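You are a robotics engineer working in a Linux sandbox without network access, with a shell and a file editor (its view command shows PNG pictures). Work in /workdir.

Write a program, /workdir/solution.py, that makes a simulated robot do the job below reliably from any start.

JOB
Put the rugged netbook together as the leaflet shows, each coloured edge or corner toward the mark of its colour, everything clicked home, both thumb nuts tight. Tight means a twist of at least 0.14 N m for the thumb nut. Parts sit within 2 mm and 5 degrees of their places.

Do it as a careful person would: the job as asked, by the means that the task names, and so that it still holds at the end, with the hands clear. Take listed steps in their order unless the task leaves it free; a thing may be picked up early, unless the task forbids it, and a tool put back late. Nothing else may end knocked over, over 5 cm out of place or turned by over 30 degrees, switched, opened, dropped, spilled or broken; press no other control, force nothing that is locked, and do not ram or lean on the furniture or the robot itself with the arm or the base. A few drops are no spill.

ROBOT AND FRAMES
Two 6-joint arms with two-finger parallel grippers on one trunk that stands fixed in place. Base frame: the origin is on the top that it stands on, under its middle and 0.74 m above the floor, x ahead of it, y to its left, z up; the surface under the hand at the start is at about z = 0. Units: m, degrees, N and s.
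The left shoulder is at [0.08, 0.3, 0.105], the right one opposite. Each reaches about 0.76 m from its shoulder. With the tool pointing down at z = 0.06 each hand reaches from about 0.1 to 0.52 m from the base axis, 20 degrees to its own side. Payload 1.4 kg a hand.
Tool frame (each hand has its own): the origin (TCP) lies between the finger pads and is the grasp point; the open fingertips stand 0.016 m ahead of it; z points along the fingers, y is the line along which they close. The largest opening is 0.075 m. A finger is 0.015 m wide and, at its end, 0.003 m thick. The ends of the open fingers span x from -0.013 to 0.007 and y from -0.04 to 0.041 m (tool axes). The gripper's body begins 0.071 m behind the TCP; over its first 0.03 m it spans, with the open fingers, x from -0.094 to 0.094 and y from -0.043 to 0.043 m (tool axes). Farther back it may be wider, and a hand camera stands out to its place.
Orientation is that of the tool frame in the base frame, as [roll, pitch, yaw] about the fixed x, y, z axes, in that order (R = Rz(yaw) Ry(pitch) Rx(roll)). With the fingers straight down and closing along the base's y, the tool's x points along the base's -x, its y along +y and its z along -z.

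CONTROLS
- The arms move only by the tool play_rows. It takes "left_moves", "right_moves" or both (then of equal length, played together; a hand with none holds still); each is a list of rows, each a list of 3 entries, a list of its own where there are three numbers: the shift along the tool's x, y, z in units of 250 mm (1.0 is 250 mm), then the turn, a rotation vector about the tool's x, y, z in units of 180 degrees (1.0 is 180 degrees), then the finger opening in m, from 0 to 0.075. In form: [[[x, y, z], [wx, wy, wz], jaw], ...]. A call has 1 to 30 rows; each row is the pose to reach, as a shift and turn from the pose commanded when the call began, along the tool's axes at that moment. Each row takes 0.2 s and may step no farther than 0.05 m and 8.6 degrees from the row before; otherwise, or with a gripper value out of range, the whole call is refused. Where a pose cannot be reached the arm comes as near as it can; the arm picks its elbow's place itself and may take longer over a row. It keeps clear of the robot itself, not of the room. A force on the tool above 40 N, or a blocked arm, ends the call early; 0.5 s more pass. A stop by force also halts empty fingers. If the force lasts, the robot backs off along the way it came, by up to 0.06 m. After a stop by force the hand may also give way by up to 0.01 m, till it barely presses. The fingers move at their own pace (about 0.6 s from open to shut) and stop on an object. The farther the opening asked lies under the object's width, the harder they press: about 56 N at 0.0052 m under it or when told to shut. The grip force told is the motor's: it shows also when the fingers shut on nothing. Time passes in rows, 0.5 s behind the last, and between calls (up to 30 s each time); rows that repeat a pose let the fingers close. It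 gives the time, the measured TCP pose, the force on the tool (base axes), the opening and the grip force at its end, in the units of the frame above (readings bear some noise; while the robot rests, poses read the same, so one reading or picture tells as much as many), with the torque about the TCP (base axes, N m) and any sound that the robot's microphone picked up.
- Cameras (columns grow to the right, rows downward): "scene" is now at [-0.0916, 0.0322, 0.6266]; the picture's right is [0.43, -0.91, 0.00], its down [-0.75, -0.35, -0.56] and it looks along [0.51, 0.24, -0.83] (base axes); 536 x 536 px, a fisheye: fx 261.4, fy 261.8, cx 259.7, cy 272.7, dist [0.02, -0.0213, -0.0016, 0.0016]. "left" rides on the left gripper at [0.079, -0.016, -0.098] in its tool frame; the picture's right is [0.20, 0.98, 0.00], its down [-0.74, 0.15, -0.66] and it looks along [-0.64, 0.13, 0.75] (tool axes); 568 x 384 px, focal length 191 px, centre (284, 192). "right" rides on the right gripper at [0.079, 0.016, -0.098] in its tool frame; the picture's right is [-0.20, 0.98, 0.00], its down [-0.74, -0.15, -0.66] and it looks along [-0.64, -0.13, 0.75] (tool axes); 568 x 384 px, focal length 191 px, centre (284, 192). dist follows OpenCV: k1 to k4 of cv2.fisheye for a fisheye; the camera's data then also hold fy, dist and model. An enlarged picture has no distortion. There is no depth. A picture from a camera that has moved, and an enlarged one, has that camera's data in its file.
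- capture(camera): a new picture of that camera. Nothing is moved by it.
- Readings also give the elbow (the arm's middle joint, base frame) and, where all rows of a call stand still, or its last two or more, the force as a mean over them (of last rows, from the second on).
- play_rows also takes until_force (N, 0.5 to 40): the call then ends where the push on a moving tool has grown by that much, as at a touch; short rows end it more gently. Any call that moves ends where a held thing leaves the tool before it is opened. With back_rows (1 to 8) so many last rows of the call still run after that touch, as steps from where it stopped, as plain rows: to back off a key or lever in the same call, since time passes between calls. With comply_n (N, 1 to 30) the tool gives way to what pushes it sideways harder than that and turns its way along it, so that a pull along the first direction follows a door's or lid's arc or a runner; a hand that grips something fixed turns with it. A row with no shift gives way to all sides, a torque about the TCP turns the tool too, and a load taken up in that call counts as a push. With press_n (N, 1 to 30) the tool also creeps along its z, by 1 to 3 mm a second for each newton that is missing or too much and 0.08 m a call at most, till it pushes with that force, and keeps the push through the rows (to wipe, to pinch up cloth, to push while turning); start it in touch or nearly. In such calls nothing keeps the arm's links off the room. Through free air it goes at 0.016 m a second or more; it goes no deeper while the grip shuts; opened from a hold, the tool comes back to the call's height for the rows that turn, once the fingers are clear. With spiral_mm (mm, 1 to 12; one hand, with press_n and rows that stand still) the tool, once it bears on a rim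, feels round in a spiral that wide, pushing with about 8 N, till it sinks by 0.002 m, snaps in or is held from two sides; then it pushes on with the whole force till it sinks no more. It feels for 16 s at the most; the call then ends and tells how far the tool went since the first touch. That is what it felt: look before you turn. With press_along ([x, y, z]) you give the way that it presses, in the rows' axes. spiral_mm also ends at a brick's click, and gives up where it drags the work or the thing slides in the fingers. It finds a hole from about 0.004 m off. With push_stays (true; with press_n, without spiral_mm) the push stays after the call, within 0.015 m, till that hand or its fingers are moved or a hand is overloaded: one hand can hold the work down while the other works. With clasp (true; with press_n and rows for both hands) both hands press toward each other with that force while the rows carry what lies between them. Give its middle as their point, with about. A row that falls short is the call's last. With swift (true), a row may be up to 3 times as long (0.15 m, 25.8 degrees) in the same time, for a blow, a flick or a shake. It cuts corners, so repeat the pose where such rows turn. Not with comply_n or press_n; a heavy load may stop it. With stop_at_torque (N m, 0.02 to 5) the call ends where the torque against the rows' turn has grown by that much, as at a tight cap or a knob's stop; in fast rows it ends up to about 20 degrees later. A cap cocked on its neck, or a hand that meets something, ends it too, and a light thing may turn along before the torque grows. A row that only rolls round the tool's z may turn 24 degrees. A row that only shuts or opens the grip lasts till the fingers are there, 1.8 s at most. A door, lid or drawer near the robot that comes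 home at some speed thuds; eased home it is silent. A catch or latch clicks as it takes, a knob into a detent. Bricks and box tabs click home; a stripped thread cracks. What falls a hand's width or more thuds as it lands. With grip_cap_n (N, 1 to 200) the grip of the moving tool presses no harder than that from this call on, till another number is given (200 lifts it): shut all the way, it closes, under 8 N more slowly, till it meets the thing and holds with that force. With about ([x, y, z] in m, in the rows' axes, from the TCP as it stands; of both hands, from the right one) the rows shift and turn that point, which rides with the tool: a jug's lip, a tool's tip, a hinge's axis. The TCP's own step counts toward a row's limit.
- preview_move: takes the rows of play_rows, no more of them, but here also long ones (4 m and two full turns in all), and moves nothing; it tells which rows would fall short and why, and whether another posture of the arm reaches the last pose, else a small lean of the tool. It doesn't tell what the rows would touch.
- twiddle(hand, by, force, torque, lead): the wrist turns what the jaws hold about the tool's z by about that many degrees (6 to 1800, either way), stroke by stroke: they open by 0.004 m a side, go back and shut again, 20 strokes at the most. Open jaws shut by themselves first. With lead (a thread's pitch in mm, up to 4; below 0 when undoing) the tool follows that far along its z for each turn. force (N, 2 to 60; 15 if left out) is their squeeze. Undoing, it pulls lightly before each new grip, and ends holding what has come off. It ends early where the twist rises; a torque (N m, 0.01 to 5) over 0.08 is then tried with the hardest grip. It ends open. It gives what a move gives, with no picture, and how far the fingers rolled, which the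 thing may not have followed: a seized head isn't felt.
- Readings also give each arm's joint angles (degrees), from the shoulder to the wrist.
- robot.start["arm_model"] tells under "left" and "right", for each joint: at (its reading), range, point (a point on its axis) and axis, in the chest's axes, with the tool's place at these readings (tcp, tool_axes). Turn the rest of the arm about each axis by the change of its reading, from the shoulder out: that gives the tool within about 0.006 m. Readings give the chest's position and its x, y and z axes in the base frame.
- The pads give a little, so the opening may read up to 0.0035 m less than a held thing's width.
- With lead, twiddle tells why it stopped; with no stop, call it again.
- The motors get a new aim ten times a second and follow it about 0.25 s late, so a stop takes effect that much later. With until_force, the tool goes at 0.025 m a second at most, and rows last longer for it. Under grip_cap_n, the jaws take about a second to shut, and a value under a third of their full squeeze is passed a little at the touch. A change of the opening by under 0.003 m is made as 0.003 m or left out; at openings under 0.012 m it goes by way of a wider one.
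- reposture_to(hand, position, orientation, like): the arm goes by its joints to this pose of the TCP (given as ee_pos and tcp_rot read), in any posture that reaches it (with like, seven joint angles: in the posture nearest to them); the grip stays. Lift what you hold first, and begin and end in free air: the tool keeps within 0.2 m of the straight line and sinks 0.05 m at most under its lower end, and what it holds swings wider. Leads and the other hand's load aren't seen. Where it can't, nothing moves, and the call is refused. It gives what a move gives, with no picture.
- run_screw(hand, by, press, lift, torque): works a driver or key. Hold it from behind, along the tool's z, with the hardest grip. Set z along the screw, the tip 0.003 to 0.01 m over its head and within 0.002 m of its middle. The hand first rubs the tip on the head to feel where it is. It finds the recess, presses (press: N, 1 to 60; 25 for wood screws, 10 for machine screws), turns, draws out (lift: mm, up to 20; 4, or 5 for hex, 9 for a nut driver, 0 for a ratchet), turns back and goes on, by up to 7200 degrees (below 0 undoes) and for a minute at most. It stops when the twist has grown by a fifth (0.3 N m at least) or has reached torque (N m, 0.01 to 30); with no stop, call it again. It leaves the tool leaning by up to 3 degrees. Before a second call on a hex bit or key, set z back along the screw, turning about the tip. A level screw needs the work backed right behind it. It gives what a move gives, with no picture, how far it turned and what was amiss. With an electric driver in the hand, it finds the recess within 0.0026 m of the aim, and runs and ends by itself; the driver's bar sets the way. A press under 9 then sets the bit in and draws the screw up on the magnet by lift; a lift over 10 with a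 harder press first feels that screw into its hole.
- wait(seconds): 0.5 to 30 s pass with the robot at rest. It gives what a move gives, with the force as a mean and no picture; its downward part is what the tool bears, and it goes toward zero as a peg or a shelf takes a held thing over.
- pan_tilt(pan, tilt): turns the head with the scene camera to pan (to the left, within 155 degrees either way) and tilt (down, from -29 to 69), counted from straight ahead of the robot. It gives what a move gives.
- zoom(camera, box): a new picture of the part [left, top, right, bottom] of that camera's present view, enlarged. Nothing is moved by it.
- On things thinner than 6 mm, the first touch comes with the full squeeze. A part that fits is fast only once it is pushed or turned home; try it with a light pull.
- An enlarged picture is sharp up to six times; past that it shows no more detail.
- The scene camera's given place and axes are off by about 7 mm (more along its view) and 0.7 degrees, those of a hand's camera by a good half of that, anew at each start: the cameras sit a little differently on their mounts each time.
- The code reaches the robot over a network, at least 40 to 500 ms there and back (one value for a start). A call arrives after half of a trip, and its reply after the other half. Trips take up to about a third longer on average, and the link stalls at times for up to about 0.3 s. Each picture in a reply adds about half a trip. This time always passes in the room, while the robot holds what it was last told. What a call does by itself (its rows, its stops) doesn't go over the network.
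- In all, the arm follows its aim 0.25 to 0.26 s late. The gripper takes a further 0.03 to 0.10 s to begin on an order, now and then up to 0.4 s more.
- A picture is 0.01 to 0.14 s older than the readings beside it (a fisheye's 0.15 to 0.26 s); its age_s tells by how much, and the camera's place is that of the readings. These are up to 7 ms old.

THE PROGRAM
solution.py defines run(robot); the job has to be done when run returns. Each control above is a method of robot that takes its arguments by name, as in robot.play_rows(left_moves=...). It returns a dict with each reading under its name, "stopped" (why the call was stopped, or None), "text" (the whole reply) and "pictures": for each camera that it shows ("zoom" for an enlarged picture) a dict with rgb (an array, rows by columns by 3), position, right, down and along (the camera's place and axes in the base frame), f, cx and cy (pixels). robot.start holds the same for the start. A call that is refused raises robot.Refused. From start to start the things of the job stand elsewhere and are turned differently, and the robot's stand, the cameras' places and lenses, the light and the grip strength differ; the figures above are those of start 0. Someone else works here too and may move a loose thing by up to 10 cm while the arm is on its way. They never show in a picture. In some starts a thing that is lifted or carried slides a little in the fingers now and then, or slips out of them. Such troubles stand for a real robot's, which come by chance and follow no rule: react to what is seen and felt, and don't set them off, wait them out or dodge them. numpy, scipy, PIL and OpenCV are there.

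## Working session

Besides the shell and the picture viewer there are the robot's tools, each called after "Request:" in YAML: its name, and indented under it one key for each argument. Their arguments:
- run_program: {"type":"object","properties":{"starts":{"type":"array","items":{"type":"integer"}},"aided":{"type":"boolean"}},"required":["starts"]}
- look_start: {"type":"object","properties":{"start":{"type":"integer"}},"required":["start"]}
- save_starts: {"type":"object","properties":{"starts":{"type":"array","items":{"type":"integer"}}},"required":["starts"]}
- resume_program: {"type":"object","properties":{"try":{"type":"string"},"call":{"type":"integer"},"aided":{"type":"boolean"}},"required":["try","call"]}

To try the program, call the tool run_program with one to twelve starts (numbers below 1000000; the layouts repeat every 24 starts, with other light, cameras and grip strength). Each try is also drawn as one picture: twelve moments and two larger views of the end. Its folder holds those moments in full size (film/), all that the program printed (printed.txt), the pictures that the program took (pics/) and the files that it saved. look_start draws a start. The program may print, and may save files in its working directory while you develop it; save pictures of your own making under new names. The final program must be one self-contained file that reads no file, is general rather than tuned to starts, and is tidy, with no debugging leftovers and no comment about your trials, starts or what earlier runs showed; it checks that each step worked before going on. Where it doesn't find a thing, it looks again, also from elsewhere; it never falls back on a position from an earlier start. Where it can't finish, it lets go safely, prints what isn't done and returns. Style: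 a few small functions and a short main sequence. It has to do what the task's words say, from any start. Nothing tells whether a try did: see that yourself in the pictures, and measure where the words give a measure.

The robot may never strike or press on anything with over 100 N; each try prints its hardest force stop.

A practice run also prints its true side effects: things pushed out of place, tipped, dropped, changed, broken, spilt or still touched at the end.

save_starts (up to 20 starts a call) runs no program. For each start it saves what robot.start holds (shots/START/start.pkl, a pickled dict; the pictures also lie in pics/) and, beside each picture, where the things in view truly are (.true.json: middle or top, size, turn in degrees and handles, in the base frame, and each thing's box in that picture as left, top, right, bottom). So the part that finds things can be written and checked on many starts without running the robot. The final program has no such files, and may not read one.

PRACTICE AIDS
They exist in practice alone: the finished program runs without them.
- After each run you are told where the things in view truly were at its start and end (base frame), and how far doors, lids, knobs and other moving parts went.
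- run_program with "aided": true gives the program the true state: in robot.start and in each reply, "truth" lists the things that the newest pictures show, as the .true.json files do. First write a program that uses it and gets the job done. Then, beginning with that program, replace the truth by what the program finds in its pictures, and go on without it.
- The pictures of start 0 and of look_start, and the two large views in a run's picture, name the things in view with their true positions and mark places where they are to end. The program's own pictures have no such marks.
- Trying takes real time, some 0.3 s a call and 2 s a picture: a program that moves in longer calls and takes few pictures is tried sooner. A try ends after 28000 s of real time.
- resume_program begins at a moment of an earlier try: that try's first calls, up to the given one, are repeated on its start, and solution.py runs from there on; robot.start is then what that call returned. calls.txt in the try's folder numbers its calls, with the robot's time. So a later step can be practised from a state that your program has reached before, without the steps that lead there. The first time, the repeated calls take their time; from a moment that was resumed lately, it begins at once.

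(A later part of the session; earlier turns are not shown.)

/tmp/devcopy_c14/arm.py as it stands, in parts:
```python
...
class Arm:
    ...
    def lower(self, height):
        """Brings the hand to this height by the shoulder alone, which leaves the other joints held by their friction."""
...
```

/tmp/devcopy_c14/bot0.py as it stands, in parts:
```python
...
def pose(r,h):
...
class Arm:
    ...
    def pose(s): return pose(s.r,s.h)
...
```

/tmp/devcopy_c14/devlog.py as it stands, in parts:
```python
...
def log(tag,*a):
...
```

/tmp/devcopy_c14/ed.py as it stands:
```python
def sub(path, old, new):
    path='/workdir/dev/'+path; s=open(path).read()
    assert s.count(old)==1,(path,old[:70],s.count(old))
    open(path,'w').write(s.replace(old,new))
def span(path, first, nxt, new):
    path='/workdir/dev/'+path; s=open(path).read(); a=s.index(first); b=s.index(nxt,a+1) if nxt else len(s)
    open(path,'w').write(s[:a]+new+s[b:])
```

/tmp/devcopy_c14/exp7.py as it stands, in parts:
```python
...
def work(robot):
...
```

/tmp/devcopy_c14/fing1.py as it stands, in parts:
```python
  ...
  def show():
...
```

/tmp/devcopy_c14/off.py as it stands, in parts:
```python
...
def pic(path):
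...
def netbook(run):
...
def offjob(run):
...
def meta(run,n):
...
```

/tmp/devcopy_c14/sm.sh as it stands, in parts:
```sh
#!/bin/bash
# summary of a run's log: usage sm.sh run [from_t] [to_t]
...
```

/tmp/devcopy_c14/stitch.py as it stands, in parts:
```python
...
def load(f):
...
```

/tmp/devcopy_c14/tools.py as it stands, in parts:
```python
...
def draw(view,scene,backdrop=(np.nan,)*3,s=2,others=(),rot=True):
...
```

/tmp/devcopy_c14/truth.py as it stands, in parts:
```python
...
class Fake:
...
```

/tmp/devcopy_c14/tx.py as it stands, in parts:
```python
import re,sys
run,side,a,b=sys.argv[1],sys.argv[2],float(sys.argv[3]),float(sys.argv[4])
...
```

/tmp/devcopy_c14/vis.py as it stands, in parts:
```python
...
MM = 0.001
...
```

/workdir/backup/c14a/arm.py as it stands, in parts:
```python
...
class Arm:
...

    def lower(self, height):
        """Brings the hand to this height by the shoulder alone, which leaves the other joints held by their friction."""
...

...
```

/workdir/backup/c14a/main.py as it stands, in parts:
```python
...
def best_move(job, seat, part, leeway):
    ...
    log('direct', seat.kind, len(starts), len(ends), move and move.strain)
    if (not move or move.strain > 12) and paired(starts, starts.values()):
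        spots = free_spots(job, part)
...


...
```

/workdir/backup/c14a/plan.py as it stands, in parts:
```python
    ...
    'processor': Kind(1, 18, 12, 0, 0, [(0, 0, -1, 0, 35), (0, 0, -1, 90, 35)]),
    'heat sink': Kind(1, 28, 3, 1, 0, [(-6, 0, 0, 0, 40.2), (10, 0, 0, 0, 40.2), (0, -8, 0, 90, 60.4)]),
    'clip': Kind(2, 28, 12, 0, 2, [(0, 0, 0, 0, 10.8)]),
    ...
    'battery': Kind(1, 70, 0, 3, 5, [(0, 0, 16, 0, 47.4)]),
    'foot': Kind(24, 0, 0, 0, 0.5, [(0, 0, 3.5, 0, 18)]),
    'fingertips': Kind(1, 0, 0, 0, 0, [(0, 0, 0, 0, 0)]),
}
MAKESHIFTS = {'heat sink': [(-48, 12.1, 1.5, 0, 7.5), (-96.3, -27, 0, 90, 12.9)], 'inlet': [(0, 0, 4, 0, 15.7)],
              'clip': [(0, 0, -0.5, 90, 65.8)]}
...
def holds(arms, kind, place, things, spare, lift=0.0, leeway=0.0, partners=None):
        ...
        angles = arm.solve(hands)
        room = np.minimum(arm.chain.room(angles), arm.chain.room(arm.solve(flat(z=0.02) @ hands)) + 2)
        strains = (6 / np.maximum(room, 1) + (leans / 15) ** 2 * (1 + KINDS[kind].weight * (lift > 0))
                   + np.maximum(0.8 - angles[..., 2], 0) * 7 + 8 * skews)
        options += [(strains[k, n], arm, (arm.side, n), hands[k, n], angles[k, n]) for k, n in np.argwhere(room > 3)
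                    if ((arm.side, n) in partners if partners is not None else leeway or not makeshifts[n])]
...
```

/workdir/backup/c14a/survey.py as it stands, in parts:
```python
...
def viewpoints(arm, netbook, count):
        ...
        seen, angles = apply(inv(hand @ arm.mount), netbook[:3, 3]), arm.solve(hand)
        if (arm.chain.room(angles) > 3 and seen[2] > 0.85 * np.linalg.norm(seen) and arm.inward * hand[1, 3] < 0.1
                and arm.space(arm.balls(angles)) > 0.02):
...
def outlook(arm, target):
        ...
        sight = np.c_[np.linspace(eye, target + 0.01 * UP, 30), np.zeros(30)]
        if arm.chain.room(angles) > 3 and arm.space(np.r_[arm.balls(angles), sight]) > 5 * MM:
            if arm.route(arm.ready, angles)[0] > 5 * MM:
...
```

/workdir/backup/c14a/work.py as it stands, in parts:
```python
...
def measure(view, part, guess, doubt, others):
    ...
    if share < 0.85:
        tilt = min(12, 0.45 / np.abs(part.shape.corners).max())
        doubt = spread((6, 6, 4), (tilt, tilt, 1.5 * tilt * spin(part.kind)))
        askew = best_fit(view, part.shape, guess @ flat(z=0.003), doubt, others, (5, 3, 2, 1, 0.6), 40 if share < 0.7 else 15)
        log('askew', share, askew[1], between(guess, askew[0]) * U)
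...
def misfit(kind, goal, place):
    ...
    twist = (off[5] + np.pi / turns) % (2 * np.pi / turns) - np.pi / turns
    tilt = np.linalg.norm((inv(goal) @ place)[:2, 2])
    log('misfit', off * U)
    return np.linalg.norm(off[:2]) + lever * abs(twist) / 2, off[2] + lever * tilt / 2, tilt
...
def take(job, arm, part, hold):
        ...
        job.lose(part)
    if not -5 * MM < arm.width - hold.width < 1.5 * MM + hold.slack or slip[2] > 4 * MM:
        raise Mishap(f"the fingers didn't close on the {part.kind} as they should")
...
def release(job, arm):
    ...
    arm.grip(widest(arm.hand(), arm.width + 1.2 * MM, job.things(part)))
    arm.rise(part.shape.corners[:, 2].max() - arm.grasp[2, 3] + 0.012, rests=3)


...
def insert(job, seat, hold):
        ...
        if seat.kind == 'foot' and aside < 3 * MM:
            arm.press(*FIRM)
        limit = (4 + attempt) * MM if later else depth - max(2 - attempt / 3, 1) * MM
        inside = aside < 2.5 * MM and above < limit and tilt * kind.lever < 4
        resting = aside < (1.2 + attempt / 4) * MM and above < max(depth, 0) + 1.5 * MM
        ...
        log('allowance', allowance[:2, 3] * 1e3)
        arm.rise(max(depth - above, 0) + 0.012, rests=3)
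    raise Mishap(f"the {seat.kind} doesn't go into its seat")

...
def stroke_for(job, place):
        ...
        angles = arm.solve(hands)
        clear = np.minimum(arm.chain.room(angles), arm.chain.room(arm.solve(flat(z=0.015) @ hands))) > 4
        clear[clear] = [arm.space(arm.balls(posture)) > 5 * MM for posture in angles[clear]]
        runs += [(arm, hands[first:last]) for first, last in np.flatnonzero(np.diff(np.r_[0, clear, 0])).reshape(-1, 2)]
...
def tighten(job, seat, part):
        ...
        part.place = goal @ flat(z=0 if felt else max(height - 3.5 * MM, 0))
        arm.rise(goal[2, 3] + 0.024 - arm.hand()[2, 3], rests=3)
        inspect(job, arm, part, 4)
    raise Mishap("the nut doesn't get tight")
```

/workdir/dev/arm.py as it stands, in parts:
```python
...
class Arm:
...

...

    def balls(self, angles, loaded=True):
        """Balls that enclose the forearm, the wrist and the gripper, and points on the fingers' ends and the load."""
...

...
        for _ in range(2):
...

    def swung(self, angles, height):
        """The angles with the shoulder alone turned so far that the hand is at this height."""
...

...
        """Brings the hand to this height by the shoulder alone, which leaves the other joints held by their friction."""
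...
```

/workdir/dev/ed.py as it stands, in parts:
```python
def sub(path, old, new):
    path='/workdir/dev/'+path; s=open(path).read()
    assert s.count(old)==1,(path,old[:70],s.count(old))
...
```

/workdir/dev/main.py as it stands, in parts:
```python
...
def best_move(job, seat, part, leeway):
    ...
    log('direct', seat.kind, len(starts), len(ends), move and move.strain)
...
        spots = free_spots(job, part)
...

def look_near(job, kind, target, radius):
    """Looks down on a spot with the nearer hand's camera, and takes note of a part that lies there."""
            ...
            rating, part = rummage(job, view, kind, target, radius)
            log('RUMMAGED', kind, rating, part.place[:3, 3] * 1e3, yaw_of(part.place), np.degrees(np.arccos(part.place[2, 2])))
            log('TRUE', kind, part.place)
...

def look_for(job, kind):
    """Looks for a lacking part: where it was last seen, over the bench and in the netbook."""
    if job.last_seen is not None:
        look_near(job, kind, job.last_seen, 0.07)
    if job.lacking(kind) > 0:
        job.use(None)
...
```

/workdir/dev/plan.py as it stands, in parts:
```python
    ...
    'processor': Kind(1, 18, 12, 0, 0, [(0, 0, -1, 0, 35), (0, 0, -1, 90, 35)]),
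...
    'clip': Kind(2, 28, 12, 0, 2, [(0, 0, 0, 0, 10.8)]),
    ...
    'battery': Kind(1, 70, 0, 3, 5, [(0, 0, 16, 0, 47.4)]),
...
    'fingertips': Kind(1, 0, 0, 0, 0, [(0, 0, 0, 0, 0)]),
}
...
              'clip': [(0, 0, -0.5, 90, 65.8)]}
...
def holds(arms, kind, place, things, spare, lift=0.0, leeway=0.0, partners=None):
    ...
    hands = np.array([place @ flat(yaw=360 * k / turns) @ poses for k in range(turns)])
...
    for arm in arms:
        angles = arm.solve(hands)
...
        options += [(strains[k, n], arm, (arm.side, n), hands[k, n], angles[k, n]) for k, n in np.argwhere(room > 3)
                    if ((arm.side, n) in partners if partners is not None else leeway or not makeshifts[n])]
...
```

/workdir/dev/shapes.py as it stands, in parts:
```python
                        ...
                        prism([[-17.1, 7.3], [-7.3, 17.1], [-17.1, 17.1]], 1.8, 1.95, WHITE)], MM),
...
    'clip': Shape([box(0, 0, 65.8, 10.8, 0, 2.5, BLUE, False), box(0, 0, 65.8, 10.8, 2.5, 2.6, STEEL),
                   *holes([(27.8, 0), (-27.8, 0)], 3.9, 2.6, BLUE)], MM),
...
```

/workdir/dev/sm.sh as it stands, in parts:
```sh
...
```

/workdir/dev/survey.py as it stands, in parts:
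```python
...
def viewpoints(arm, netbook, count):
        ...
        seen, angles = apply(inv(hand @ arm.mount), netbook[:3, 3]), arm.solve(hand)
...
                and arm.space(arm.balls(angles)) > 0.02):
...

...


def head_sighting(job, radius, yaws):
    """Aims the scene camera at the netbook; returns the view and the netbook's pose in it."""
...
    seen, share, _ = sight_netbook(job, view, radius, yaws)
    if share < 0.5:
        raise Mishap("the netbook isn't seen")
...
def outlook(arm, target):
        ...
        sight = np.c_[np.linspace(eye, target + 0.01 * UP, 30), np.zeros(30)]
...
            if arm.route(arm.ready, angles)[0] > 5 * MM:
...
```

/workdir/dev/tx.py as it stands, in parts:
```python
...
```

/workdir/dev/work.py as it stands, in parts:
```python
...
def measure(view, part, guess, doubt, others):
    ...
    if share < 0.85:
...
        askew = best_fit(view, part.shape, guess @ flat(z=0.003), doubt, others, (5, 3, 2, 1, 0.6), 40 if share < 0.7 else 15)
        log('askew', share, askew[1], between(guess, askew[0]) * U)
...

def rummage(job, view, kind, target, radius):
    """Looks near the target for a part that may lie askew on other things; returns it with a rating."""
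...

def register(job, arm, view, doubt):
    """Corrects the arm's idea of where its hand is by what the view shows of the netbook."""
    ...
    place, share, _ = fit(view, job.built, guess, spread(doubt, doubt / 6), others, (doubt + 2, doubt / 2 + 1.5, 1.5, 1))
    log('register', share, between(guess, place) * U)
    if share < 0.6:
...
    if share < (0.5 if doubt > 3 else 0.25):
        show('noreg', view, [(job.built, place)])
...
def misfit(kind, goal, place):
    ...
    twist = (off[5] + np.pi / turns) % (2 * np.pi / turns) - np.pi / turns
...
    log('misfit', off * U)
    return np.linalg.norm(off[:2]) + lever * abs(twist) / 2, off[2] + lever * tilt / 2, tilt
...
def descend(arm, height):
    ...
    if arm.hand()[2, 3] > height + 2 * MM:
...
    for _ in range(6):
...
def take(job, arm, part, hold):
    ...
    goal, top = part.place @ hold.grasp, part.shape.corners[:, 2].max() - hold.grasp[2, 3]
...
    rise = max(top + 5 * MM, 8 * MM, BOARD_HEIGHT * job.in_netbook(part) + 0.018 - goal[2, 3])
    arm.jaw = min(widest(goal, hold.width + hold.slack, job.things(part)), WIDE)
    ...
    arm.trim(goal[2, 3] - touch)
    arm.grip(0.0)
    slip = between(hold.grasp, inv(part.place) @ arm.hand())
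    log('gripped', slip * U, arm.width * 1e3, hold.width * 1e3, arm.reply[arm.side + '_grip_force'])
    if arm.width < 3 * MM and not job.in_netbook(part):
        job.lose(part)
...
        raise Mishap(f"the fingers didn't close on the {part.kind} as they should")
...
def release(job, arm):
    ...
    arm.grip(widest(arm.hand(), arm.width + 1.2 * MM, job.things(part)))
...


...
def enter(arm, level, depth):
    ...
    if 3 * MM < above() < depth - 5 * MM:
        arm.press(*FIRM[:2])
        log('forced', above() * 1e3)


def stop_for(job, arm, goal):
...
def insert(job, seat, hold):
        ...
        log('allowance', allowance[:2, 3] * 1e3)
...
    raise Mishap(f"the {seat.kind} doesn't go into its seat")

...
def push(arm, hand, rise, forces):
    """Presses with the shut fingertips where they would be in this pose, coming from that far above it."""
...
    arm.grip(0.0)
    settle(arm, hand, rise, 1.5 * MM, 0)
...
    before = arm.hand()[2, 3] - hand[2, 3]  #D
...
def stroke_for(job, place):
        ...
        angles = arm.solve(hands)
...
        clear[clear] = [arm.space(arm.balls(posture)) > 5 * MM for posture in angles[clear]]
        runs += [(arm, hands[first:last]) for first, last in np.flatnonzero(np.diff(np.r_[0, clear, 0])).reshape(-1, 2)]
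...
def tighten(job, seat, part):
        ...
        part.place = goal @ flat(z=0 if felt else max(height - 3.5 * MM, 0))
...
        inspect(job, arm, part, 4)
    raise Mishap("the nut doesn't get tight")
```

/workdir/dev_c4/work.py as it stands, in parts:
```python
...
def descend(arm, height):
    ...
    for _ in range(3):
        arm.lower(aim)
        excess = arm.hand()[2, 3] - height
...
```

```bash
cd /workdir/dev && cat > /tmp/e1.py <<'E'
import sys; sys.path.insert(0,'/workdir/dev')
from ed import *
# arm
sub('arm.py','''    def balls(self, angles, loaded=True):''','''    def room(self, hand):
        """How many degrees the joints keep from their limits at these poses; less where the camera nears the base."""
        camera = (hand @ np.r_[GRIPPER[6, :3] * [1, 0, 1], 1])[..., :2] - self.base[:2, 3]
        return np.minimum(self.chain.room(self.solve(hand)), (np.linalg.norm(camera, axis=-1) - 0.1) / (2 * MM))

    def balls(self, angles, loaded=True):''')
sub('arm.py','''    def swung(self, angles, height):''','''    def rise_to(self, height):
        """Raises the hand to this height at least: straight up and then, as far as that falls short, by the shoulder."""
        for lifting in (lambda: self.rise(height - self.hand()[2, 3], rests=3), *[lambda: self.swing(height + 2 * MM)] * 2):
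            if self.hand()[2, 3] < height - 3 * MM:
                lifting()

    def swung(self, angles, height):''')
sub('arm.py','''        for lifting in (lambda: self.rise(height - self.hand()[2, 3], rests=3), *[lambda: self.swing(height + 2 * MM)] * 2):
            if self.hand()[2, 3] < height - 3 * MM:
                lifting()
''','''        if self.hand()[2, 3] < height - 3 * MM:
            self.rise(height - self.hand()[2, 3], rests=3)
        for _ in range(2):
            if self.hand()[2, 3] < height - 4 * MM:
                log('short', (height - self.hand()[2, 3]) * 1e3)
                self.swing(height + 2 * MM)
''')
sub('arm.py','def lower(self, height):','def swing(self, height):')
import re
s=open('/workdir/dev/work.py').read().replace('arm.lower(','arm.swing('); open('/workdir/dev/work.py','w').write(s)
# plan
sub('plan.py','''        room = np.minimum(arm.chain.room(angles), arm.chain.room(arm.solve(flat(z=0.02) @ hands)) + 2)
        strains = (6 / np.maximum(room, 1) + (leans / 15) ** 2 * (1 + KINDS[kind].weight * (lift > 0))
                   + np.maximum(0.8 - angles[..., 2], 0) * 7 + 8 * skews)
''','''        room = np.minimum(arm.room(hands), arm.room(flat(z=0.02) @ hands) + 2)
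        strains = 6 / np.maximum(room, 1) + leaning + np.maximum(0.8 - angles[..., 2], 0) * 7 + 8 * skews
''')
sub('plan.py','''    for arm in arms:
        angles = arm.solve(hands)
''','''    grazing = (leans < 0) * (2 if lift else 0.5)  # a hand that leans toward its camera sees the work at a flat angle
    leaning = (leans / 15) ** 2 * (1 + grazing + KINDS[kind].weight * (lift > 0))
    for arm in arms:
        angles = arm.solve(hands)
''')
sub('plan.py','[(-6, 0, 0, 0, 40.2), (10, 0, 0, 0, 40.2), (0, -8, 0, 90, 60.4)]','[(-6, 0, 0, 0, 40), (10, 0, 0, 0, 40), (0, -8, 0, 90, 60)]')
sub('plan.py','[(-48, 12.1, 1.5, 0, 7.5), (-96.3, -27, 0, 90, 12.9)]','[(-48, 12, 1.5, 0, 7.5), (-95.6, -27, 0, 90, 12.8)]')
sub('plan.py',"[(0, 0, 3.5, 0, 18)]","[(0, 0, 5, 0, 18)]")
span('shapes.py',"    'heat sink': Shape(","    'clip': Shape(",'''    'heat sink': Shape([box(0, 0, 60, 40, 0, 3, COPPER), *holes([(24, 14), (-24, -14)], 3.8, 3),
                        slab(-5, 15, -3.8, 3.8, 3, 6, COPPER, False), slab(-102, -24, 8.25, 15.75, 3, 6, COPPER),
                        slab(-102, -94.5, -3.5, 8.25, 3, 6, COPPER), slab(-102, -89.2, -49.6, -3.5, -2.3, 8, COPPER)]),
''')
# survey
sub('survey.py','''        if (arm.chain.room(angles) > 3 and seen[2]''','''        if (arm.room(hand) > 3 and seen[2]''')
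sub('survey.py','''        if arm.chain.room(angles) > 3 and arm.space(np.r_''','''        if arm.room(hands[k]) > 3 and arm.space(np.r_''')
sub('survey.py','''def head_sighting(job, radius, yaws):
    """Aims the scene camera at the netbook; returns the view and the netbook's pose in it."""
    x, y, z = job.netbook[:3, 3] - [-0.08, 0, 0.63]
    view = head_look(job, np.degrees(np.arctan2(y, x)), np.degrees(np.arctan2(-z, np.hypot(x, y))), 60 + 300 * radius)
''','''def head_look_at(job, point, half):
    x, y, z = point - [-0.08, 0, 0.63]
    return head_look(job, np.degrees(np.arctan2(y, x)), min(np.degrees(np.arctan2(-z, np.hypot(x, y))), 69), half)


def head_sighting(job, radius, yaws):
    """Aims the scene camera at the netbook; returns the view and the netbook's pose in it."""
    view = head_look_at(job, job.netbook[:3, 3], 60 + 300 * radius)
''')
# work
sub('work.py','''        tilt = min(12, 0.45 / np.abs(part.shape.corners).max())
        doubt = spread((6, 6, 4), (tilt, tilt, 1.5 * tilt * spin(part.kind)))
''','''        tilts = np.minimum(12, 0.45 / np.abs(part.shape.corners).max(0)[1::-1])
        doubt = spread((6, 6, 4), (*tilts, 1.5 * tilts.min() * spin(part.kind)))
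''')
sub('work.py','''    log('register', share, between(guess, place) * U)
''','''    log('register', share, between(guess, place) * U)
    if share < 0.6:
        wider = fit(view, job.built, guess, spread(2 * doubt, doubt / 3), others, (2 * doubt + 2, 1.6 * doubt, doubt, 1.5, 1))
        log('register wider', wider[1], between(guess, wider[0]) * U)
        place, share = wider[:2] if wider[1] > share + 0.25 else (place, share)
''')
sub('work.py','''    tilt = np.linalg.norm((inv(goal) @ place)[:2, 2])
''','''    tilt = np.linalg.norm((inv(goal) @ place)[:2, 2] * [1, 0.3 if kind == 'battery' else 1])  # it may rock on its catch
''')
sub('work.py','''    rise = max(top + 5 * MM''','''    if abs(goal[2, 1]) < 0.14 and not job.in_netbook(part):  # both fingertips are to reach equally low
        goal = nudge(goal, np.r_[0, 0, 0, -goal[2, 1] / goal[2, 2], 0, 0])
    rise = max(top + 5 * MM''')
sub('work.py','slip[2] > 4 * MM','slip[2] > 6 * MM')
sub('work.py','''    arm.rise(part.shape.corners[:, 2].max() - arm.grasp[2, 3] + 0.012, rests=3)
''','''    arm.rise_to(arm.hand()[2, 3] + part.shape.corners[:, 2].max() - arm.grasp[2, 3] + 0.012)
''')
sub('work.py','''        arm.rise(max(depth - above, 0) + 0.012, rests=3)
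''','''        arm.rise_to(arm.hand()[2, 3] + max(depth - above, 0) + 0.012)
''')
sub('work.py','''    arm.grip(0.0)
    settle(arm, hand, rise, 1.5 * MM, 0)
''','''    arm.rise_to(hand[2, 3] + rise + 3 * MM)
    arm.grip(0.0)
    settle(arm, hand, rise, 1.5 * MM, 0)
''')
sub('work.py','''        arm.rise(goal[2, 3] + 0.024 - arm.hand()[2, 3], rests=3)
''','''        arm.rise_to(goal[2, 3] + 0.024)
''')
sub('work.py','''        clear = np.minimum(arm.chain.room(angles), arm.chain.room(arm.solve(flat(z=0.015) @ hands))) > 4
''','''        clear = np.minimum(arm.room(hands), arm.room(flat(z=0.015) @ hands)) > 4
''')
sub('work.py','''            arm.press(*FIRM)
        limit = (4 + attempt) * MM if later else depth - max(2 - attempt / 3, 1) * MM
''','''            arm.press(*FIRM[:2])
        limit = min(depth - max(2 - attempt / 3, 1) * MM, (3.5 + attempt / 3) * MM)
        limit = {'battery': (4.5 + attempt) * MM, 'foot': 2.2 * MM}.get(seat.kind, limit)
''')
sub('main.py','move.strain > 12','move.strain > 10')
E
python3 /tmp/e1.py && grep -n "lower(" *.py | grep -v "^exp\|^an\|old\|^t_" | head
```

```text
(no output)
```

```bash
cd /workdir/dev && P="=====|MISHAP|RUMMAGED|rummage|found|sweep|netbook|DONE" W=130 ./sm.sh 029_start20 1330 1960 | grep -v "sweep\|rummage " ; ls ../runs/029_start20/pics | grep -i "zoom\|scene" | head -0; python3 - <<'E'
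import json,glob
for p in sorted(glob.glob('/workdir/runs/029_start20/pics/*.json')):
    d=json.load(open(p))
    if d['position'][2]>0.55: print(p[-16:],round(d['f']),[round(x,2) for x in d['along']],d.get('t'))
E
```

```text
1356/2466 MISHAP the left arm was stopped: stopped in row 13 (left hand): the held thing left the tool; the commanded pose is now 
1368/2494 netbook [-0.3   0.28  0.    0.    0.    0.08]
1387/2561 RUMMAGED cover 0.00 [357.77 117.93   0.87] 114.91 1.81
1387/2561 pic 83 rummage
1434/2675 RUMMAGED cover 0.00 [357.92 143.26   2.74] -162.72 9.54
1434/2675 pic 84 rummage
1504/2825 RUMMAGED cover 0.00 [343.27 234.18  -3.11] 116.05 4.19
1504/2825 pic 86 rummage
1552/2934 RUMMAGED cover 0.68 [342.62 375.29  -0.77] -59.24 1.87
1552/2934 pic 88 rummage
1601/3041 RUMMAGED cover 0.00 [348.33  25.98   1.92] 97.98 2.18
1601/3041 pic 90 rummage
1653/3144 RUMMAGED cover 1.00 [265.93 188.6   14.63] -89.81 3.89
1653/3144 pic 92 rummage
1826/3375 MISHAP no cover is seen
1840/3406 netbook [0. 0. 0. 0. 0. 0.]
1860/3476 RUMMAGED cover 0.91 [354.66 102.61   3.75] 113.14 8.12
1860/3476 pic 105 rummage
1907/3585 RUMMAGED cover 1.16 [284.58 187.82  45.51] -64.53 4.47
1907/3585 pic 107 rummage
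1907/3586 ===== cover left 13.00 strain 4.84 1.84 lean 0.00
s/000_scene.json 261 [0.57, 0.15, -0.81] None
cs/012_zoom.json 576 [0.51, 0.17, -0.84] None
cs/015_zoom.json 971 [0.44, 0.28, -0.85] None
cs/019_zoom.json 719 [0.4, -0.53, -0.74] None
cs/022_zoom.json 719 [0.71, -0.2, -0.67] None
cs/026_zoom.json 719 [0.67, 0.28, -0.68] None
cs/029_zoom.json 719 [0.35, 0.57, -0.74] None
cs/033_zoom.json 719 [0.32, 0.16, -0.93] None
cs/036_zoom.json 719 [0.33, -0.15, -0.93] None
s/1333_zoom.json 719 [0.4, -0.53, -0.74] None
s/1336_zoom.json 719 [0.72, -0.2, -0.67] None
s/1339_zoom.json 719 [0.67, 0.29, -0.68] None
s/1342_zoom.json 719 [0.34, 0.57, -0.74] None
s/1345_zoom.json 719 [0.32, 0.16, -0.93] None
s/1348_zoom.json 719 [0.33, -0.15, -0.93] None
s/1438_zoom.json 666 [0.44, 0.28, -0.85] None
s/1441_zoom.json 666 [0.53, 0.28, -0.8] None
cs/250_zoom.json 666 [0.44, 0.28, -0.85] None
cs/694_zoom.json 666 [0.44, 0.28, -0.85] None
cs/711_zoom.json 719 [0.4, -0.53, -0.74] None
cs/714_zoom.json 719 [0.71, -0.21, -0.67] None
cs/717_zoom.json 719 [0.67, 0.29, -0.68] None
cs/720_zoom.json 719 [0.35, 0.57, -0.74] None
cs/723_zoom.json 719 [0.32, 0.17, -0.93] None
cs/726_zoom.json 719 [0.33, -0.15, -0.93] None
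cs/805_zoom.json 666 [0.44, 0.28, -0.85] None
cs/860_zoom.json 666 [0.44, 0.28, -0.85] None
```

```bash
cd /workdir/dev && python3 tx.py 029_start20 left 1345 1360 | cut -c1-60; cat > t_hr.py <<'E'
from off import *
job,V=offjob('029_start20')
job.loose=[p for p in job.loose if p.kind in('nut','battery','foot')]
for seat in SEATS[:12]: job.built=Shape(job.built.blocks+[(apply(seat.place,lo),apply(seat.place,up),*r) for lo,up,*r in SHAPES[seat.kind].blocks],2*MM)
head=inv(V[0].told)@V[0].place
v=View(pic('/workdir/runs/029_start20/pics/694_zoom.png')); v.place=v.told@head; v.blind=[]
for target in [(.34,.14),(.36,.25),(.22,.12)]:
    t=time.time(); r,p=rummage(job,v,'cover',np.r_[target,0],.12); print(target,r,p.place[:3,3]*1e3,yaw_of(p.place),time.time()-t)
cv2.imwrite('/workdir/tmp/m0.png',draw(v,[(p.shape,inv(v.place)@p.place)],s=1))
E
python3 t_hr.py
```

```text
1345.1 [0.3325,0.2799,0.0793] 0.0132 53.3 [-4.6,1.1,-2.7] [0
1351.8 [0.3139,0.197,0.0831] 0.0132 53.5 [3.2,-1.1,0.0] [0.0
1355.3 [0.3048,0.1705,0.0857] 0.0 41.7 [0.3,0.4,0.0] [0.0,0.
1356.2 [0.304,0.1713,0.0896] 0.0 41.1 [-2.1,2.9,-1.9] [-0.04
1358.8 [0.3027,0.1729,0.1093] 0.0 41.8 [0.5,0.0,-3.0] [-0.04Traceback (most recent call last):
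  File "/workdir/dev/t_hr.py", line 2, in <module>
    job,V=offjob('029_start20')
          ~~~~~~^^^^^^^^^^^^^^^
  File "/workdir/dev/off.py", line 22, in offjob
    st=int(run.split('start')[-1]); job=Job(truth.Fake(st%24)); job.netbook=netbook(run); V=[]
                                            ~~~~~~~~~~^^^^^^^
  File "/workdir/dev/truth.py", line 17, in __init__
    def __init__(s,st): s.start=pickle.load(open(f'/workdir/shots/{st}/start.pkl','rb'))
                                            ~~~~^^^^^^^^^^^^^^^^^^^^^^^^^^^^^^^^^^^^^^^
FileNotFoundError: [Errno 2] No such file or directory: '/workdir/shots/20/start.pkl'
```

```bash
cd /workdir/dev && sed -i 's/job=Job(truth.Fake(st%24))/job=Job(truth.Fake(st%24 if st%24<20 else 0))/' off.py && python3 t_hr.py; cat t_choose.py
```

```text
(0.34, 0.14) 1.3521506804272645 [313.64 176.95  27.87] -66.15203221160863 41.308698654174805
(0.36, 0.25) 1.3426641534258437 [312.97 177.    28.9 ] -66.24214453215545 42.64085912704468
(0.22, 0.12) 1.3547422412622014 [312.11 177.    30.17] -66.33931109652578 43.158530473709106
from off import *
import sys
for run in sys.argv[1:]:
    job,V=offjob(run); t=time.time(); line=[]
    for seat in SEATS:
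        s=seat.kind[:4]+':'; t1=time.time()
        try:
            if job.lacking(seat.kind)>0 and not any(p.kind==seat.kind for p in job.loose): raise Mishap('lack')
            for hop in range(4):
                part,(_,a,b)=choose(job,seat); part.place=b.hand@inv(b.grasp)
                s+=f'{a.arm.side[0]}{a.strain:.0f}+{b.strain:.0f}'
                if job.in_netbook(part): break
                s+='>'
            if seat.kind=='nut': arm,hands=stroke_for(job,job.netbook@seat.place); s+='/%d'%(7*len(hands))
            else:
                h=pushing_hold(job,part,job.netbook@seat.place,[])
                if KINDS[seat.kind].proud: s+='/%s%.0f'%(h.arm.side[0],h.arm.strength(h.arm.solve(h.hand)))
        except Mishap as e:
            s+='LACK' if 'lack' in str(e) else 'NONE'; part=next((p for p in job.loose if p.kind==seat.kind),None)
            if part is None: part=Part(seat.kind,np.eye(4)); job.loose.append(part)
        line.append(s+("(%.0fs)"%(time.time()-t1) if time.time()-t1>15 else "")); job.finish(seat,part); os.environ.get("V") and print(line[-1],flush=True)
    print(run,' '.join(line),'%.0fs'%(time.time()-t),flush=True)
```

```bash
cd /workdir/dev && cp ../tmp/m0.png ../tmp/head.png && python3 mont.py ../tmp/head.png ../runs/029_start20/ov/083_*.jpg ../runs/029_start20/ov/105_*.jpg ../runs/029_start20/ov/107_*.jpg -c 2 -g 1.3 && echo ok; (for r in 029_start21 029_start22; do python3 t_choose.py $r; done > ../tmp/ch1.txt 2>&1 &) 
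```

```text
ok
```

View /workdir/tmp/m0.png

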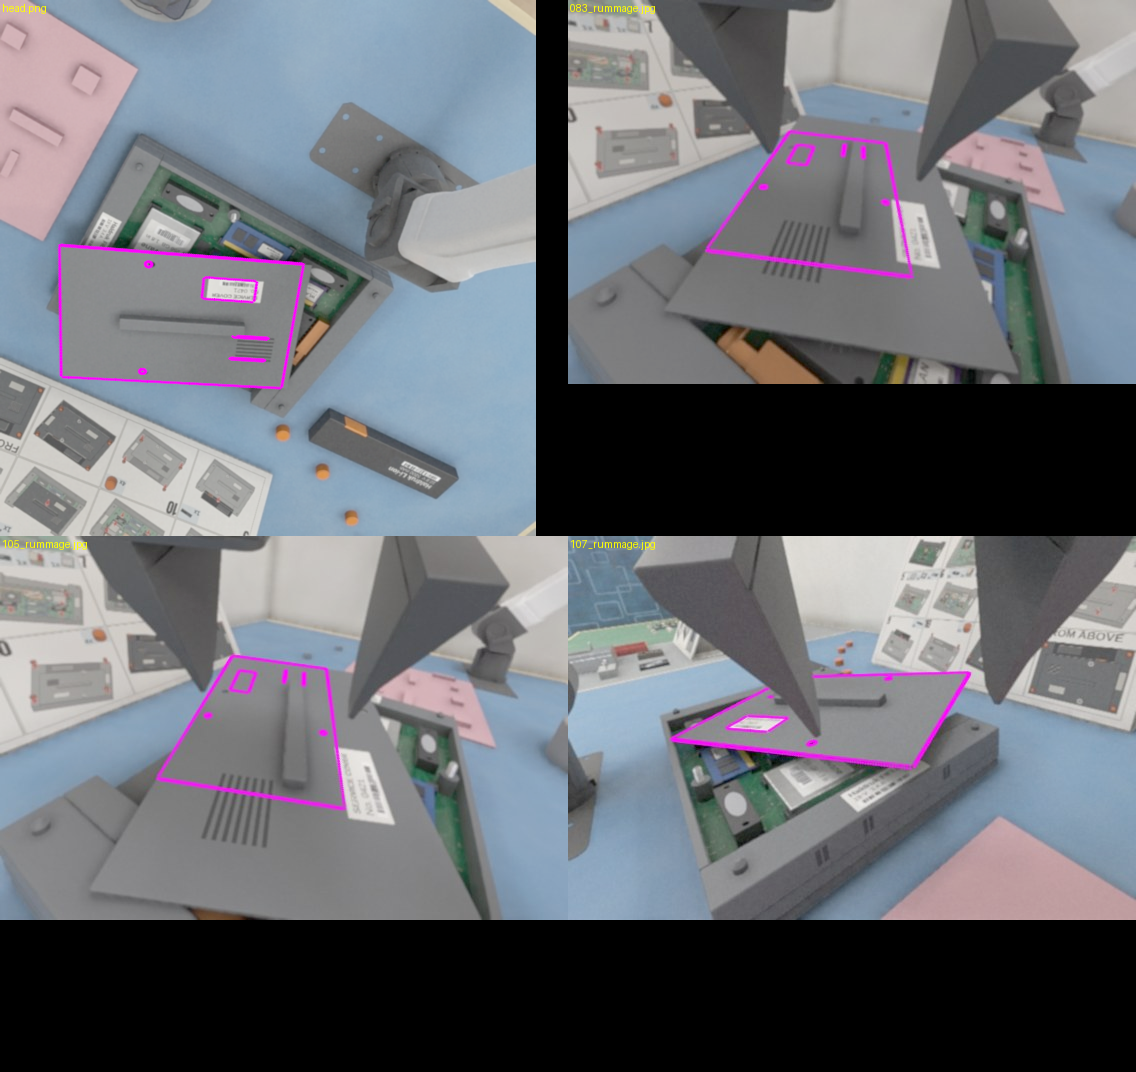

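```bash
cd /workdir/dev && cat > t_hr2.py <<'E'
from off import *
job,V=offjob('029_start20')
job.loose=[p for p in job.loose if p.kind in('nut','battery','foot')]
for seat in SEATS[:12]: job.built=Shape(job.built.blocks+[(apply(seat.place,lo),apply(seat.place,up),*r) for lo,up,*r in SHAPES[seat.kind].blocks],2*MM)
head=inv(V[0].told)@V[0].place
v=View(pic('/workdir/runs/029_start20/pics/694_zoom.png')); v.place=v.told@head; v.blind=[]
r,p=rummage(job,v,'cover',np.r_[.31,.17,0],.03); print(r,p.place[:3,3]*1e3,yaw_of(p.place),p.place[:3,2])
sight=unit(v.place[:3,3]-p.place[:3,3])
for n in (83,105,107):
    w,m=meta('029_start20',n); others=seen_from(w,[*job.furniture,*job.things()])
    for k in range(-16,37,8):
        t=time.time(); g=inv(w.place)@pose(sight*k*MM)@p.place
        q,s,_=fit(w,p.shape,g,spread(10,4),others,(12,8,5,3,2,1,.6))
        print(n,k,round(s,2),(w.place@q)[:3,3]*1e3,round(yaw_of(w.place@q),1),(w.place@q)[:3,2],round(time.time()-t,1))
E
python3 t_hr2.py
```

```text
1.3522657784697127 [313.04 176.96  28.94] -66.2686331506007 [-0.09  0.05  0.99]
83 -16 0.62 [318.03 178.05  13.41] -66.6 [-0.08  0.05  1.  ] 0.9
83 -8 0.62 [313.42 175.49  21.79] -67.0 [-0.1   0.05  0.99] 1.1
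83 0 0.39 [309.57 173.91  28.91] -66.9 [-0.09  0.05  0.99] 1.4
83 8 0.51 [305.6  168.79  42.81] -68.2 [-0.05  0.1   0.99] 1.1
83 16 0.85 [298.27 175.14  48.72] -67.0 [-0.05  0.08  1.  ] 1.0
83 24 0.85 [298.27 175.14  48.72] -67.0 [-0.05  0.08  1.  ] 1.0
83 32 0.85 [298.27 175.14  48.72] -67.0 [-0.05  0.08  1.  ] 1.1
105 -16 0.15 [323.79 181.33  16.1 ] -65.0 [-0.09  0.06  0.99] 1.0
105 -8 0.36 [314.94 174.83  34.53] -65.5 [-0.08  0.1   0.99] 1.2
105 0 0.37 [314.58 175.32  34.62] -65.7 [-0.08  0.1   0.99] 1.2
105 8 0.51 [307.37 174.33  35.1 ] -66.5 [-0.07  0.11  0.99] 1.0
105 16 0.5 [307.34 174.84  35.38] -66.3 [-0.07  0.1   0.99] 1.1
105 24 0.71 [286.63 183.83  47.42] -64.9 [-0.06  0.05  1.  ] 1.2
105 32 0.71 [286.63 183.83  47.43] -64.9 [-0.06  0.05  1.  ] 1.2
107 -16 0.17 [322.27 180.11  15.69] -66.9 [-0.08  0.05  1.  ] 1.3
107 -8 0.46 [322.25 177.25  31.5 ] -65.6 [-0.12  0.04  0.99] 1.2
107 0 0.41 [311.31 170.9   37.99] -67.0 [-0.1   0.05  0.99] 1.1
107 8 0.49 [306.56 171.64  40.39] -64.7 [-0.08  0.05  1.  ] 1.1
107 16 0.49 [306.12 170.69  40.86] -64.8 [-0.08  0.05  1.  ] 1.1
107 24 0.47 [300.02 165.93  45.07] -64.6 [-0.06  0.06  1.  ] 1.1
107 32 0.56 [282.33 169.77  51.86] -64.7 [-0.03  0.07  1.  ] 1.4
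```

```bash
cd /workdir/dev && cat > /tmp/e2.py <<'E'
import sys; sys.path.insert(0,'/workdir/dev')
from ed import *
span('work.py','def rummage(','def register(','''def rummage(job, view, kind, target, radius, hunches=()):
    """Looks near the target, and at the poses of any hunches, for a part that may lie askew; returns it with a rating."""
    shape, turns, found = SHAPES[kind], KINDS[kind].turns, []
    others, yaws = seen_from(view, [*job.furniture, *job.things()]), range(0, 360 // turns if turns < 3 else 1, 6)
    fits = [fit(view, shape, inv(view.place) @ hunch, spread(10, 4), others, (12, 8, 5, 3, 2, 1)) for hunch in hunches]
    guesses = [search(view, shape, inv(view.place) @ flat(*target[:2], height), radius, yaws, others, True)[1]
               for height in (0, 0.012, BOARD_HEIGHT + 0.004, BOARD_HEIGHT + 0.017)]
    for guess in guesses + [place for place, _, _ in sorted(fits, key=lambda found: -found[1])[:1]]:
        place, share = measure(view, Part(kind, guess), guess, spread((6, 6, 6), (5, 5, 5 * spin(kind))), others)
        alike, _ = search(view, shape, inv(view.place) @ place, 2 * MM, [0], others)
        log('rummage', kind, float(alike), share, place[:3, 3] * 1e3, yaw_of(place), place[:3, 2])
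        found.append(((alike + share / 2) * (alike > 0.4 and share > 0.5), Part(kind, place)))
    return max(found, key=lambda pair: pair[0])


''')
sub('main.py','def look_near(job, kind, target, radius):','def look_near(job, kind, target, radius, hunches=()):')
sub('main.py','rummage(job, view, kind, target, radius)','rummage(job, view, kind, target, radius, hunches)')
sub('main.py','''def look_for(job, kind):''','''def look_from_afar(job, kind, target):
    """Looks round a spot with the scene camera; a hand's camera then finds out how far off a part seen there lies."""
    job.use(None)
    view = head_look_at(job, target, 80)
    rating, part = rummage(job, view, kind, target, 0.12)
    log('RUMMAGED afar', kind, rating, part.place[:3, 3] * 1e3, yaw_of(part.place))
    show('afar', view, [(part.shape, inv(view.place) @ part.place)])
    if rating > 1:
        sight = unit(view.place[:3, 3] - part.place[:3, 3])
        look_near(job, kind, part.place[:3, 3], 0.03, [pose(sight * k * MM) @ part.place for k in range(-24, 41, 8)])


def look_for(job, kind):''')
sub('main.py','''        look_near(job, kind, job.last_seen, 0.07)
''','''        look_from_afar(job, kind, job.last_seen)
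        look_near(job, kind, job.last_seen, 0.07)
''')
sub('main.py',"np.degrees(np.arccos(part.place[2, 2])))","part.place[:3, 2])")
E
python3 /tmp/e2.py && cat > t_hr3.py <<'E'
from off import *
job,V=offjob('029_start20')
job.loose=[p for p in job.loose if p.kind in('nut','battery','foot')]
for seat in SEATS[:12]: job.built=Shape(job.built.blocks+[(apply(seat.place,lo),apply(seat.place,up),*r) for lo,up,*r in SHAPES[seat.kind].blocks],2*MM)
head=inv(V[0].told)@V[0].place
v=View(pic('/workdir/runs/029_start20/pics/694_zoom.png')); v.place=v.told@head; v.blind=[]
r,p=rummage(job,v,'cover',np.r_[.31,.17,0],.03)
sight=unit(v.place[:3,3]-p.place[:3,3])
for n in (83,105):
    w,m=meta('029_start20',n); t=time.time()
    r,q=rummage(job,w,'cover',p.place[:3,3],.03,[pose(sight*k*MM)@p.place for k in range(-24,41,8)]); print(n,r,q.place[:3,3]*1e3,yaw_of(q.place),time.time()-t)
for run,n in [('029_start23',122),('029_start23',123),('029_start21',130)]:
    v,m=meta(run,n); net=m['scene'][1][1]; seat=net@SEATS[15].place; t=time.time()
    pl,s=measure(v,Part('battery',seat),seat@flat(z=.005),spread((3,3,2),(2,2,4)),v.blind); print(run,n,s,between(seat,inv(v.place)@pl)*U,np.array(misfit('battery',seat,inv(v.place)@pl))*[1e3,1e3,57.3],time.time()-t)
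E
python3 t_hr3.py; cat ../tmp/ch1.txt
```

```text
83 1.3219895274168891 [298.27 175.14  48.72] -67.01928539316104 71.31750988960266
105 1.3422252488914241 [285.17 186.92  47.57] -64.91390163707774 67.55265235900879
029_start23 122 0.8005464480874317 [ -1.5   -0.98  10.7  -22.08  -2.01  -0.78] [ 2.26 14.8   6.71] 0.755763053894043
029_start23 123 0.7541528239202658 [-1.81  3.94  8.44  1.44  1.1  -0.17] [4.44 9.16 1.18] 0.9886734485626221
029_start21 130 0.9113300492610837 [0.95 2.09 4.89 5.94 2.29 0.05] [2.33 6.66 2.9 ] 0.021570682525634766
029_start21 fan:l2+2 proc:r3+2>r2+3 heat:r1+3 clip:r2+3/l30 coin:r3+2>r3+8/r31 wire:r6+6>r1+3/l41 memo:r2+3/l32 memo:r2+3/l35 spea:r5+8(17s) spea:r10+10>r2+2(21s) inle:r5+6 disk:l4+2>l2+3 cove:l3+2 nut:r1+2/238 nut:r1+1/245 batt:l2+5/l26 foot:l1+2/l54 foot:l2+2/l31 foot:l2+2/r52 foot:l4+2>r2+2/r31 156s
029_start22 fan:l2+3 proc:l1+3 heat:r8+8>r1+1>l1+3 clip:r2+1>l1+2/l41 coin:l3+7/l38 wire:l2+3/l61 memo:l2+3/l47 memo:r1+2>l1+3/l54(15s) spea:l4+4 spea:r5+2 inle:r2+1>l1+3 disk:l2+2 cove:l1+1 nut:r3+5/238 nut:r5+3/245 batt:l2+3/l33 foot:l1+3/l71 foot:l1+2/l36 foot:l3+2/l37 foot:l8+8>l2+2/l27 141s
```

```bash
cd /workdir/dev && for f in arm plan survey work main; do diff ../backup/c14a/$f.py $f.py | grep '^>' ; done | cut -c1-150; python3 build.py final /tmp/final.py; python3 - <<'E'
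import sys; sys.path.insert(0,'/workdir/dev')
from off import *
g=flat(.3,.1,0,40)@pose(rotation=turn([.07,.3,0])); print(g[2,1]); g=nudge(g,np.r_[0,0,0,-g[2,1]/g[2,2],0,0]); print(g[2,1])
job=Job(truth.Fake(1)); job.netbook=flat(.29,.12,BOARD_HEIGHT,-90); arm=job.arms[0]
print(len(viewpoints(arm,job.netbook,4)), outlook(arm,np.array([.3,.1,0.])), arm.room(flat(.3,.3,.02)), arm.room(flat(.27,.3,.02)), arm.room(flat(.24,.3,.02)))
E
```

```text
>     def room(self, hand):
>         """How many degrees the joints keep from their limits at these poses; less where the camera nears the base."""
>         camera = (hand @ np.r_[GRIPPER[6, :3] * [1, 0, 1], 1])[..., :2] - self.base[:2, 3]
>         return np.minimum(self.chain.room(self.solve(hand)), (np.linalg.norm(camera, axis=-1) - 0.1) / (2 * MM))
> 
>     def rise_to(self, height):
>         """Raises the hand to this height at least: straight up and then, as far as that falls short, by the shoulder."""
>         if self.hand()[2, 3] < height - 3 * MM:
>             self.rise(height - self.hand()[2, 3], rests=3)
>         for _ in range(2):
>             if self.hand()[2, 3] < height - 4 * MM:
>                 log('short', (height - self.hand()[2, 3]) * 1e3)
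>                 self.swing(height + 2 * MM)
> 
>     def swing(self, height):
>     'heat sink': Kind(1, 28, 3, 1, 0, [(-6, 0, 0, 0, 40), (10, 0, 0, 0, 40), (0, -8, 0, 90, 60)]),
>     'foot': Kind(24, 0, 0, 0, 0.5, [(0, 0, 5, 0, 18)]),
> MAKESHIFTS = {'heat sink': [(-48, 12, 1.5, 0, 7.5), (-95.6, -27, 0, 90, 12.8)], 'inlet': [(0, 0, 4, 0, 15.7)],
>     grazing = (leans < 0) * (2 if lift else 0.5)  # a hand that leans toward its camera sees the work at a flat angle
>     leaning = (leans / 15) ** 2 * (1 + grazing + KINDS[kind].weight * (lift > 0))
>         room = np.minimum(arm.room(hands), arm.room(flat(z=0.02) @ hands) + 2)
>         strains = 6 / np.maximum(room, 1) + leaning + np.maximum(0.8 - angles[..., 2], 0) * 7 + 8 * skews
>         if (arm.room(hand) > 3 and seen[2] > 0.85 * np.linalg.norm(seen) and arm.inward * hand[1, 3] < 0.1
> def head_look_at(job, point, half):
>     x, y, z = point - [-0.08, 0, 0.63]
>     return head_look(job, np.degrees(np.arctan2(y, x)), min(np.degrees(np.arctan2(-z, np.hypot(x, y))), 69), half)
> 
> 
>     view = head_look_at(job, job.netbook[:3, 3], 60 + 300 * radius)
>         if arm.room(hands[k]) > 3 and arm.space(np.r_[arm.balls(angles), sight]) > 5 * MM:
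>         tilts = np.minimum(12, 0.45 / np.abs(part.shape.corners).max(0)[1::-1])
>         doubt = spread((6, 6, 4), (*tilts, 1.5 * tilts.min() * spin(part.kind)))
> def rummage(job, view, kind, target, radius, hunches=()):
>     """Looks near the target, and at the poses of any hunches, for a part that may lie askew; returns it with a rating."""
>     others, yaws = seen_from(view, [*job.furniture, *job.things()]), range(0, 360 // turns if turns < 3 else 1, 6)
>     fits = [fit(view, shape, inv(view.place) @ hunch, spread(10, 4), others, (12, 8, 5, 3, 2, 1)) for hunch in hunches]
>     guesses = [search(view, shape, inv(view.place) @ flat(*target[:2], height), radius, yaws, others, True)[1]
>                for height in (0, 0.012, BOARD_HEIGHT + 0.004, BOARD_HEIGHT + 0.017)]
>     for guess in guesses + [place for place, _, _ in sorted(fits, key=lambda found: -found[1])[:1]]:
>         log('rummage', kind, float(alike), share, place[:3, 3] * 1e3, yaw_of(place), place[:3, 2])
>     if share < 0.6:
>         wider = fit(view, job.built, guess, spread(2 * doubt, doubt / 3), others, (2 * doubt + 2, 1.6 * doubt, doubt, 1.5, 1))
>         log('register wider', wider[1], between(guess, wider[0]) * U)
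>         place, share = wider[:2] if wider[1] > share + 0.25 else (place, share)
>     tilt = np.linalg.norm((inv(goal) @ place)[:2, 2] * [1, 0.3 if kind == 'battery' else 1])  # it may rock on its catch
>         arm.swing(height + 2 * MM)
>     if abs(goal[2, 1]) < 0.14 and not job.in_netbook(part):  # both fingertips are to reach equally low
>         goal = nudge(goal, np.r_[0, 0, 0, -goal[2, 1] / goal[2, 2], 0, 0])
>     arm.swing(goal[2, 3] + MM - touch)
>     if not -5 * MM < arm.width - hold.width < 1.5 * MM + hold.slack or slip[2] > 6 * MM:
>     arm.rise_to(arm.hand()[2, 3] + part.shape.corners[:, 2].max() - arm.grasp[2, 3] + 0.012)
>             arm.press(*FIRM[:2])
>         limit = min(depth - max(2 - attempt / 3, 1) * MM, (3.5 + attempt / 3) * MM)
>         limit = {'battery': (4.5 + attempt) * MM, 'foot': 2.2 * MM}.get(seat.kind, limit)
>         arm.rise_to(arm.hand()[2, 3] + max(depth - above, 0) + 0.012)
>     arm.rise_to(hand[2, 3] + rise + 3 * MM)
>     arm.swing(hand[2, 3] - 2 * MM)
>         clear = np.minimum(arm.room(hands), arm.room(flat(z=0.015) @ hands)) > 4
>         arm.rise_to(goal[2, 3] + 0.024)
>     if (not move or move.strain > 10) and paired(starts, starts.values()):
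> def look_near(job, kind, target, radius, hunches=()):
>             rating, part = rummage(job, view, kind, target, radius, hunches)
>             log('RUMMAGED', kind, rating, part.place[:3, 3] * 1e3, yaw_of(part.place), part.place[:3, 2])
> def look_from_afar(job, kind, target):
>     """Looks round a spot with the scene camera; a hand's camera then finds out how far off a part seen there lies."""
>     job.use(None)
>     view = head_look_at(job, target, 80)
>     rating, part = rummage(job, view, kind, target, 0.12)
>     log('RUMMAGED afar', kind, rating, part.place[:3, 3] * 1e3, yaw_of(part.place))
>     show('afar', view, [(part.shape, inv(view.place) @ part.place)])
>     if rating > 1:
>         sight = unit(view.place[:3, 3] - part.place[:3, 3])
>         look_near(job, kind, part.place[:3, 3], 0.03, [pose(sight * k * MM) @ part.place for k in range(-24, 41, 8)])
> 
> 
>         look_from_afar(job, kind, job.last_seen)
1855 lines; longest 132
0.06889807498437754
-0.00011999312749115612
4 [-0.85  0.02  1.54 -1.69  0.23  1.04] 25.286315799742678 13.950019546517742 -1.0499744637451833
```

```bash
cd /workdir/dev && python3 build.py logged /workdir/solution.py
```

```text
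1935 lines; longest 155
```

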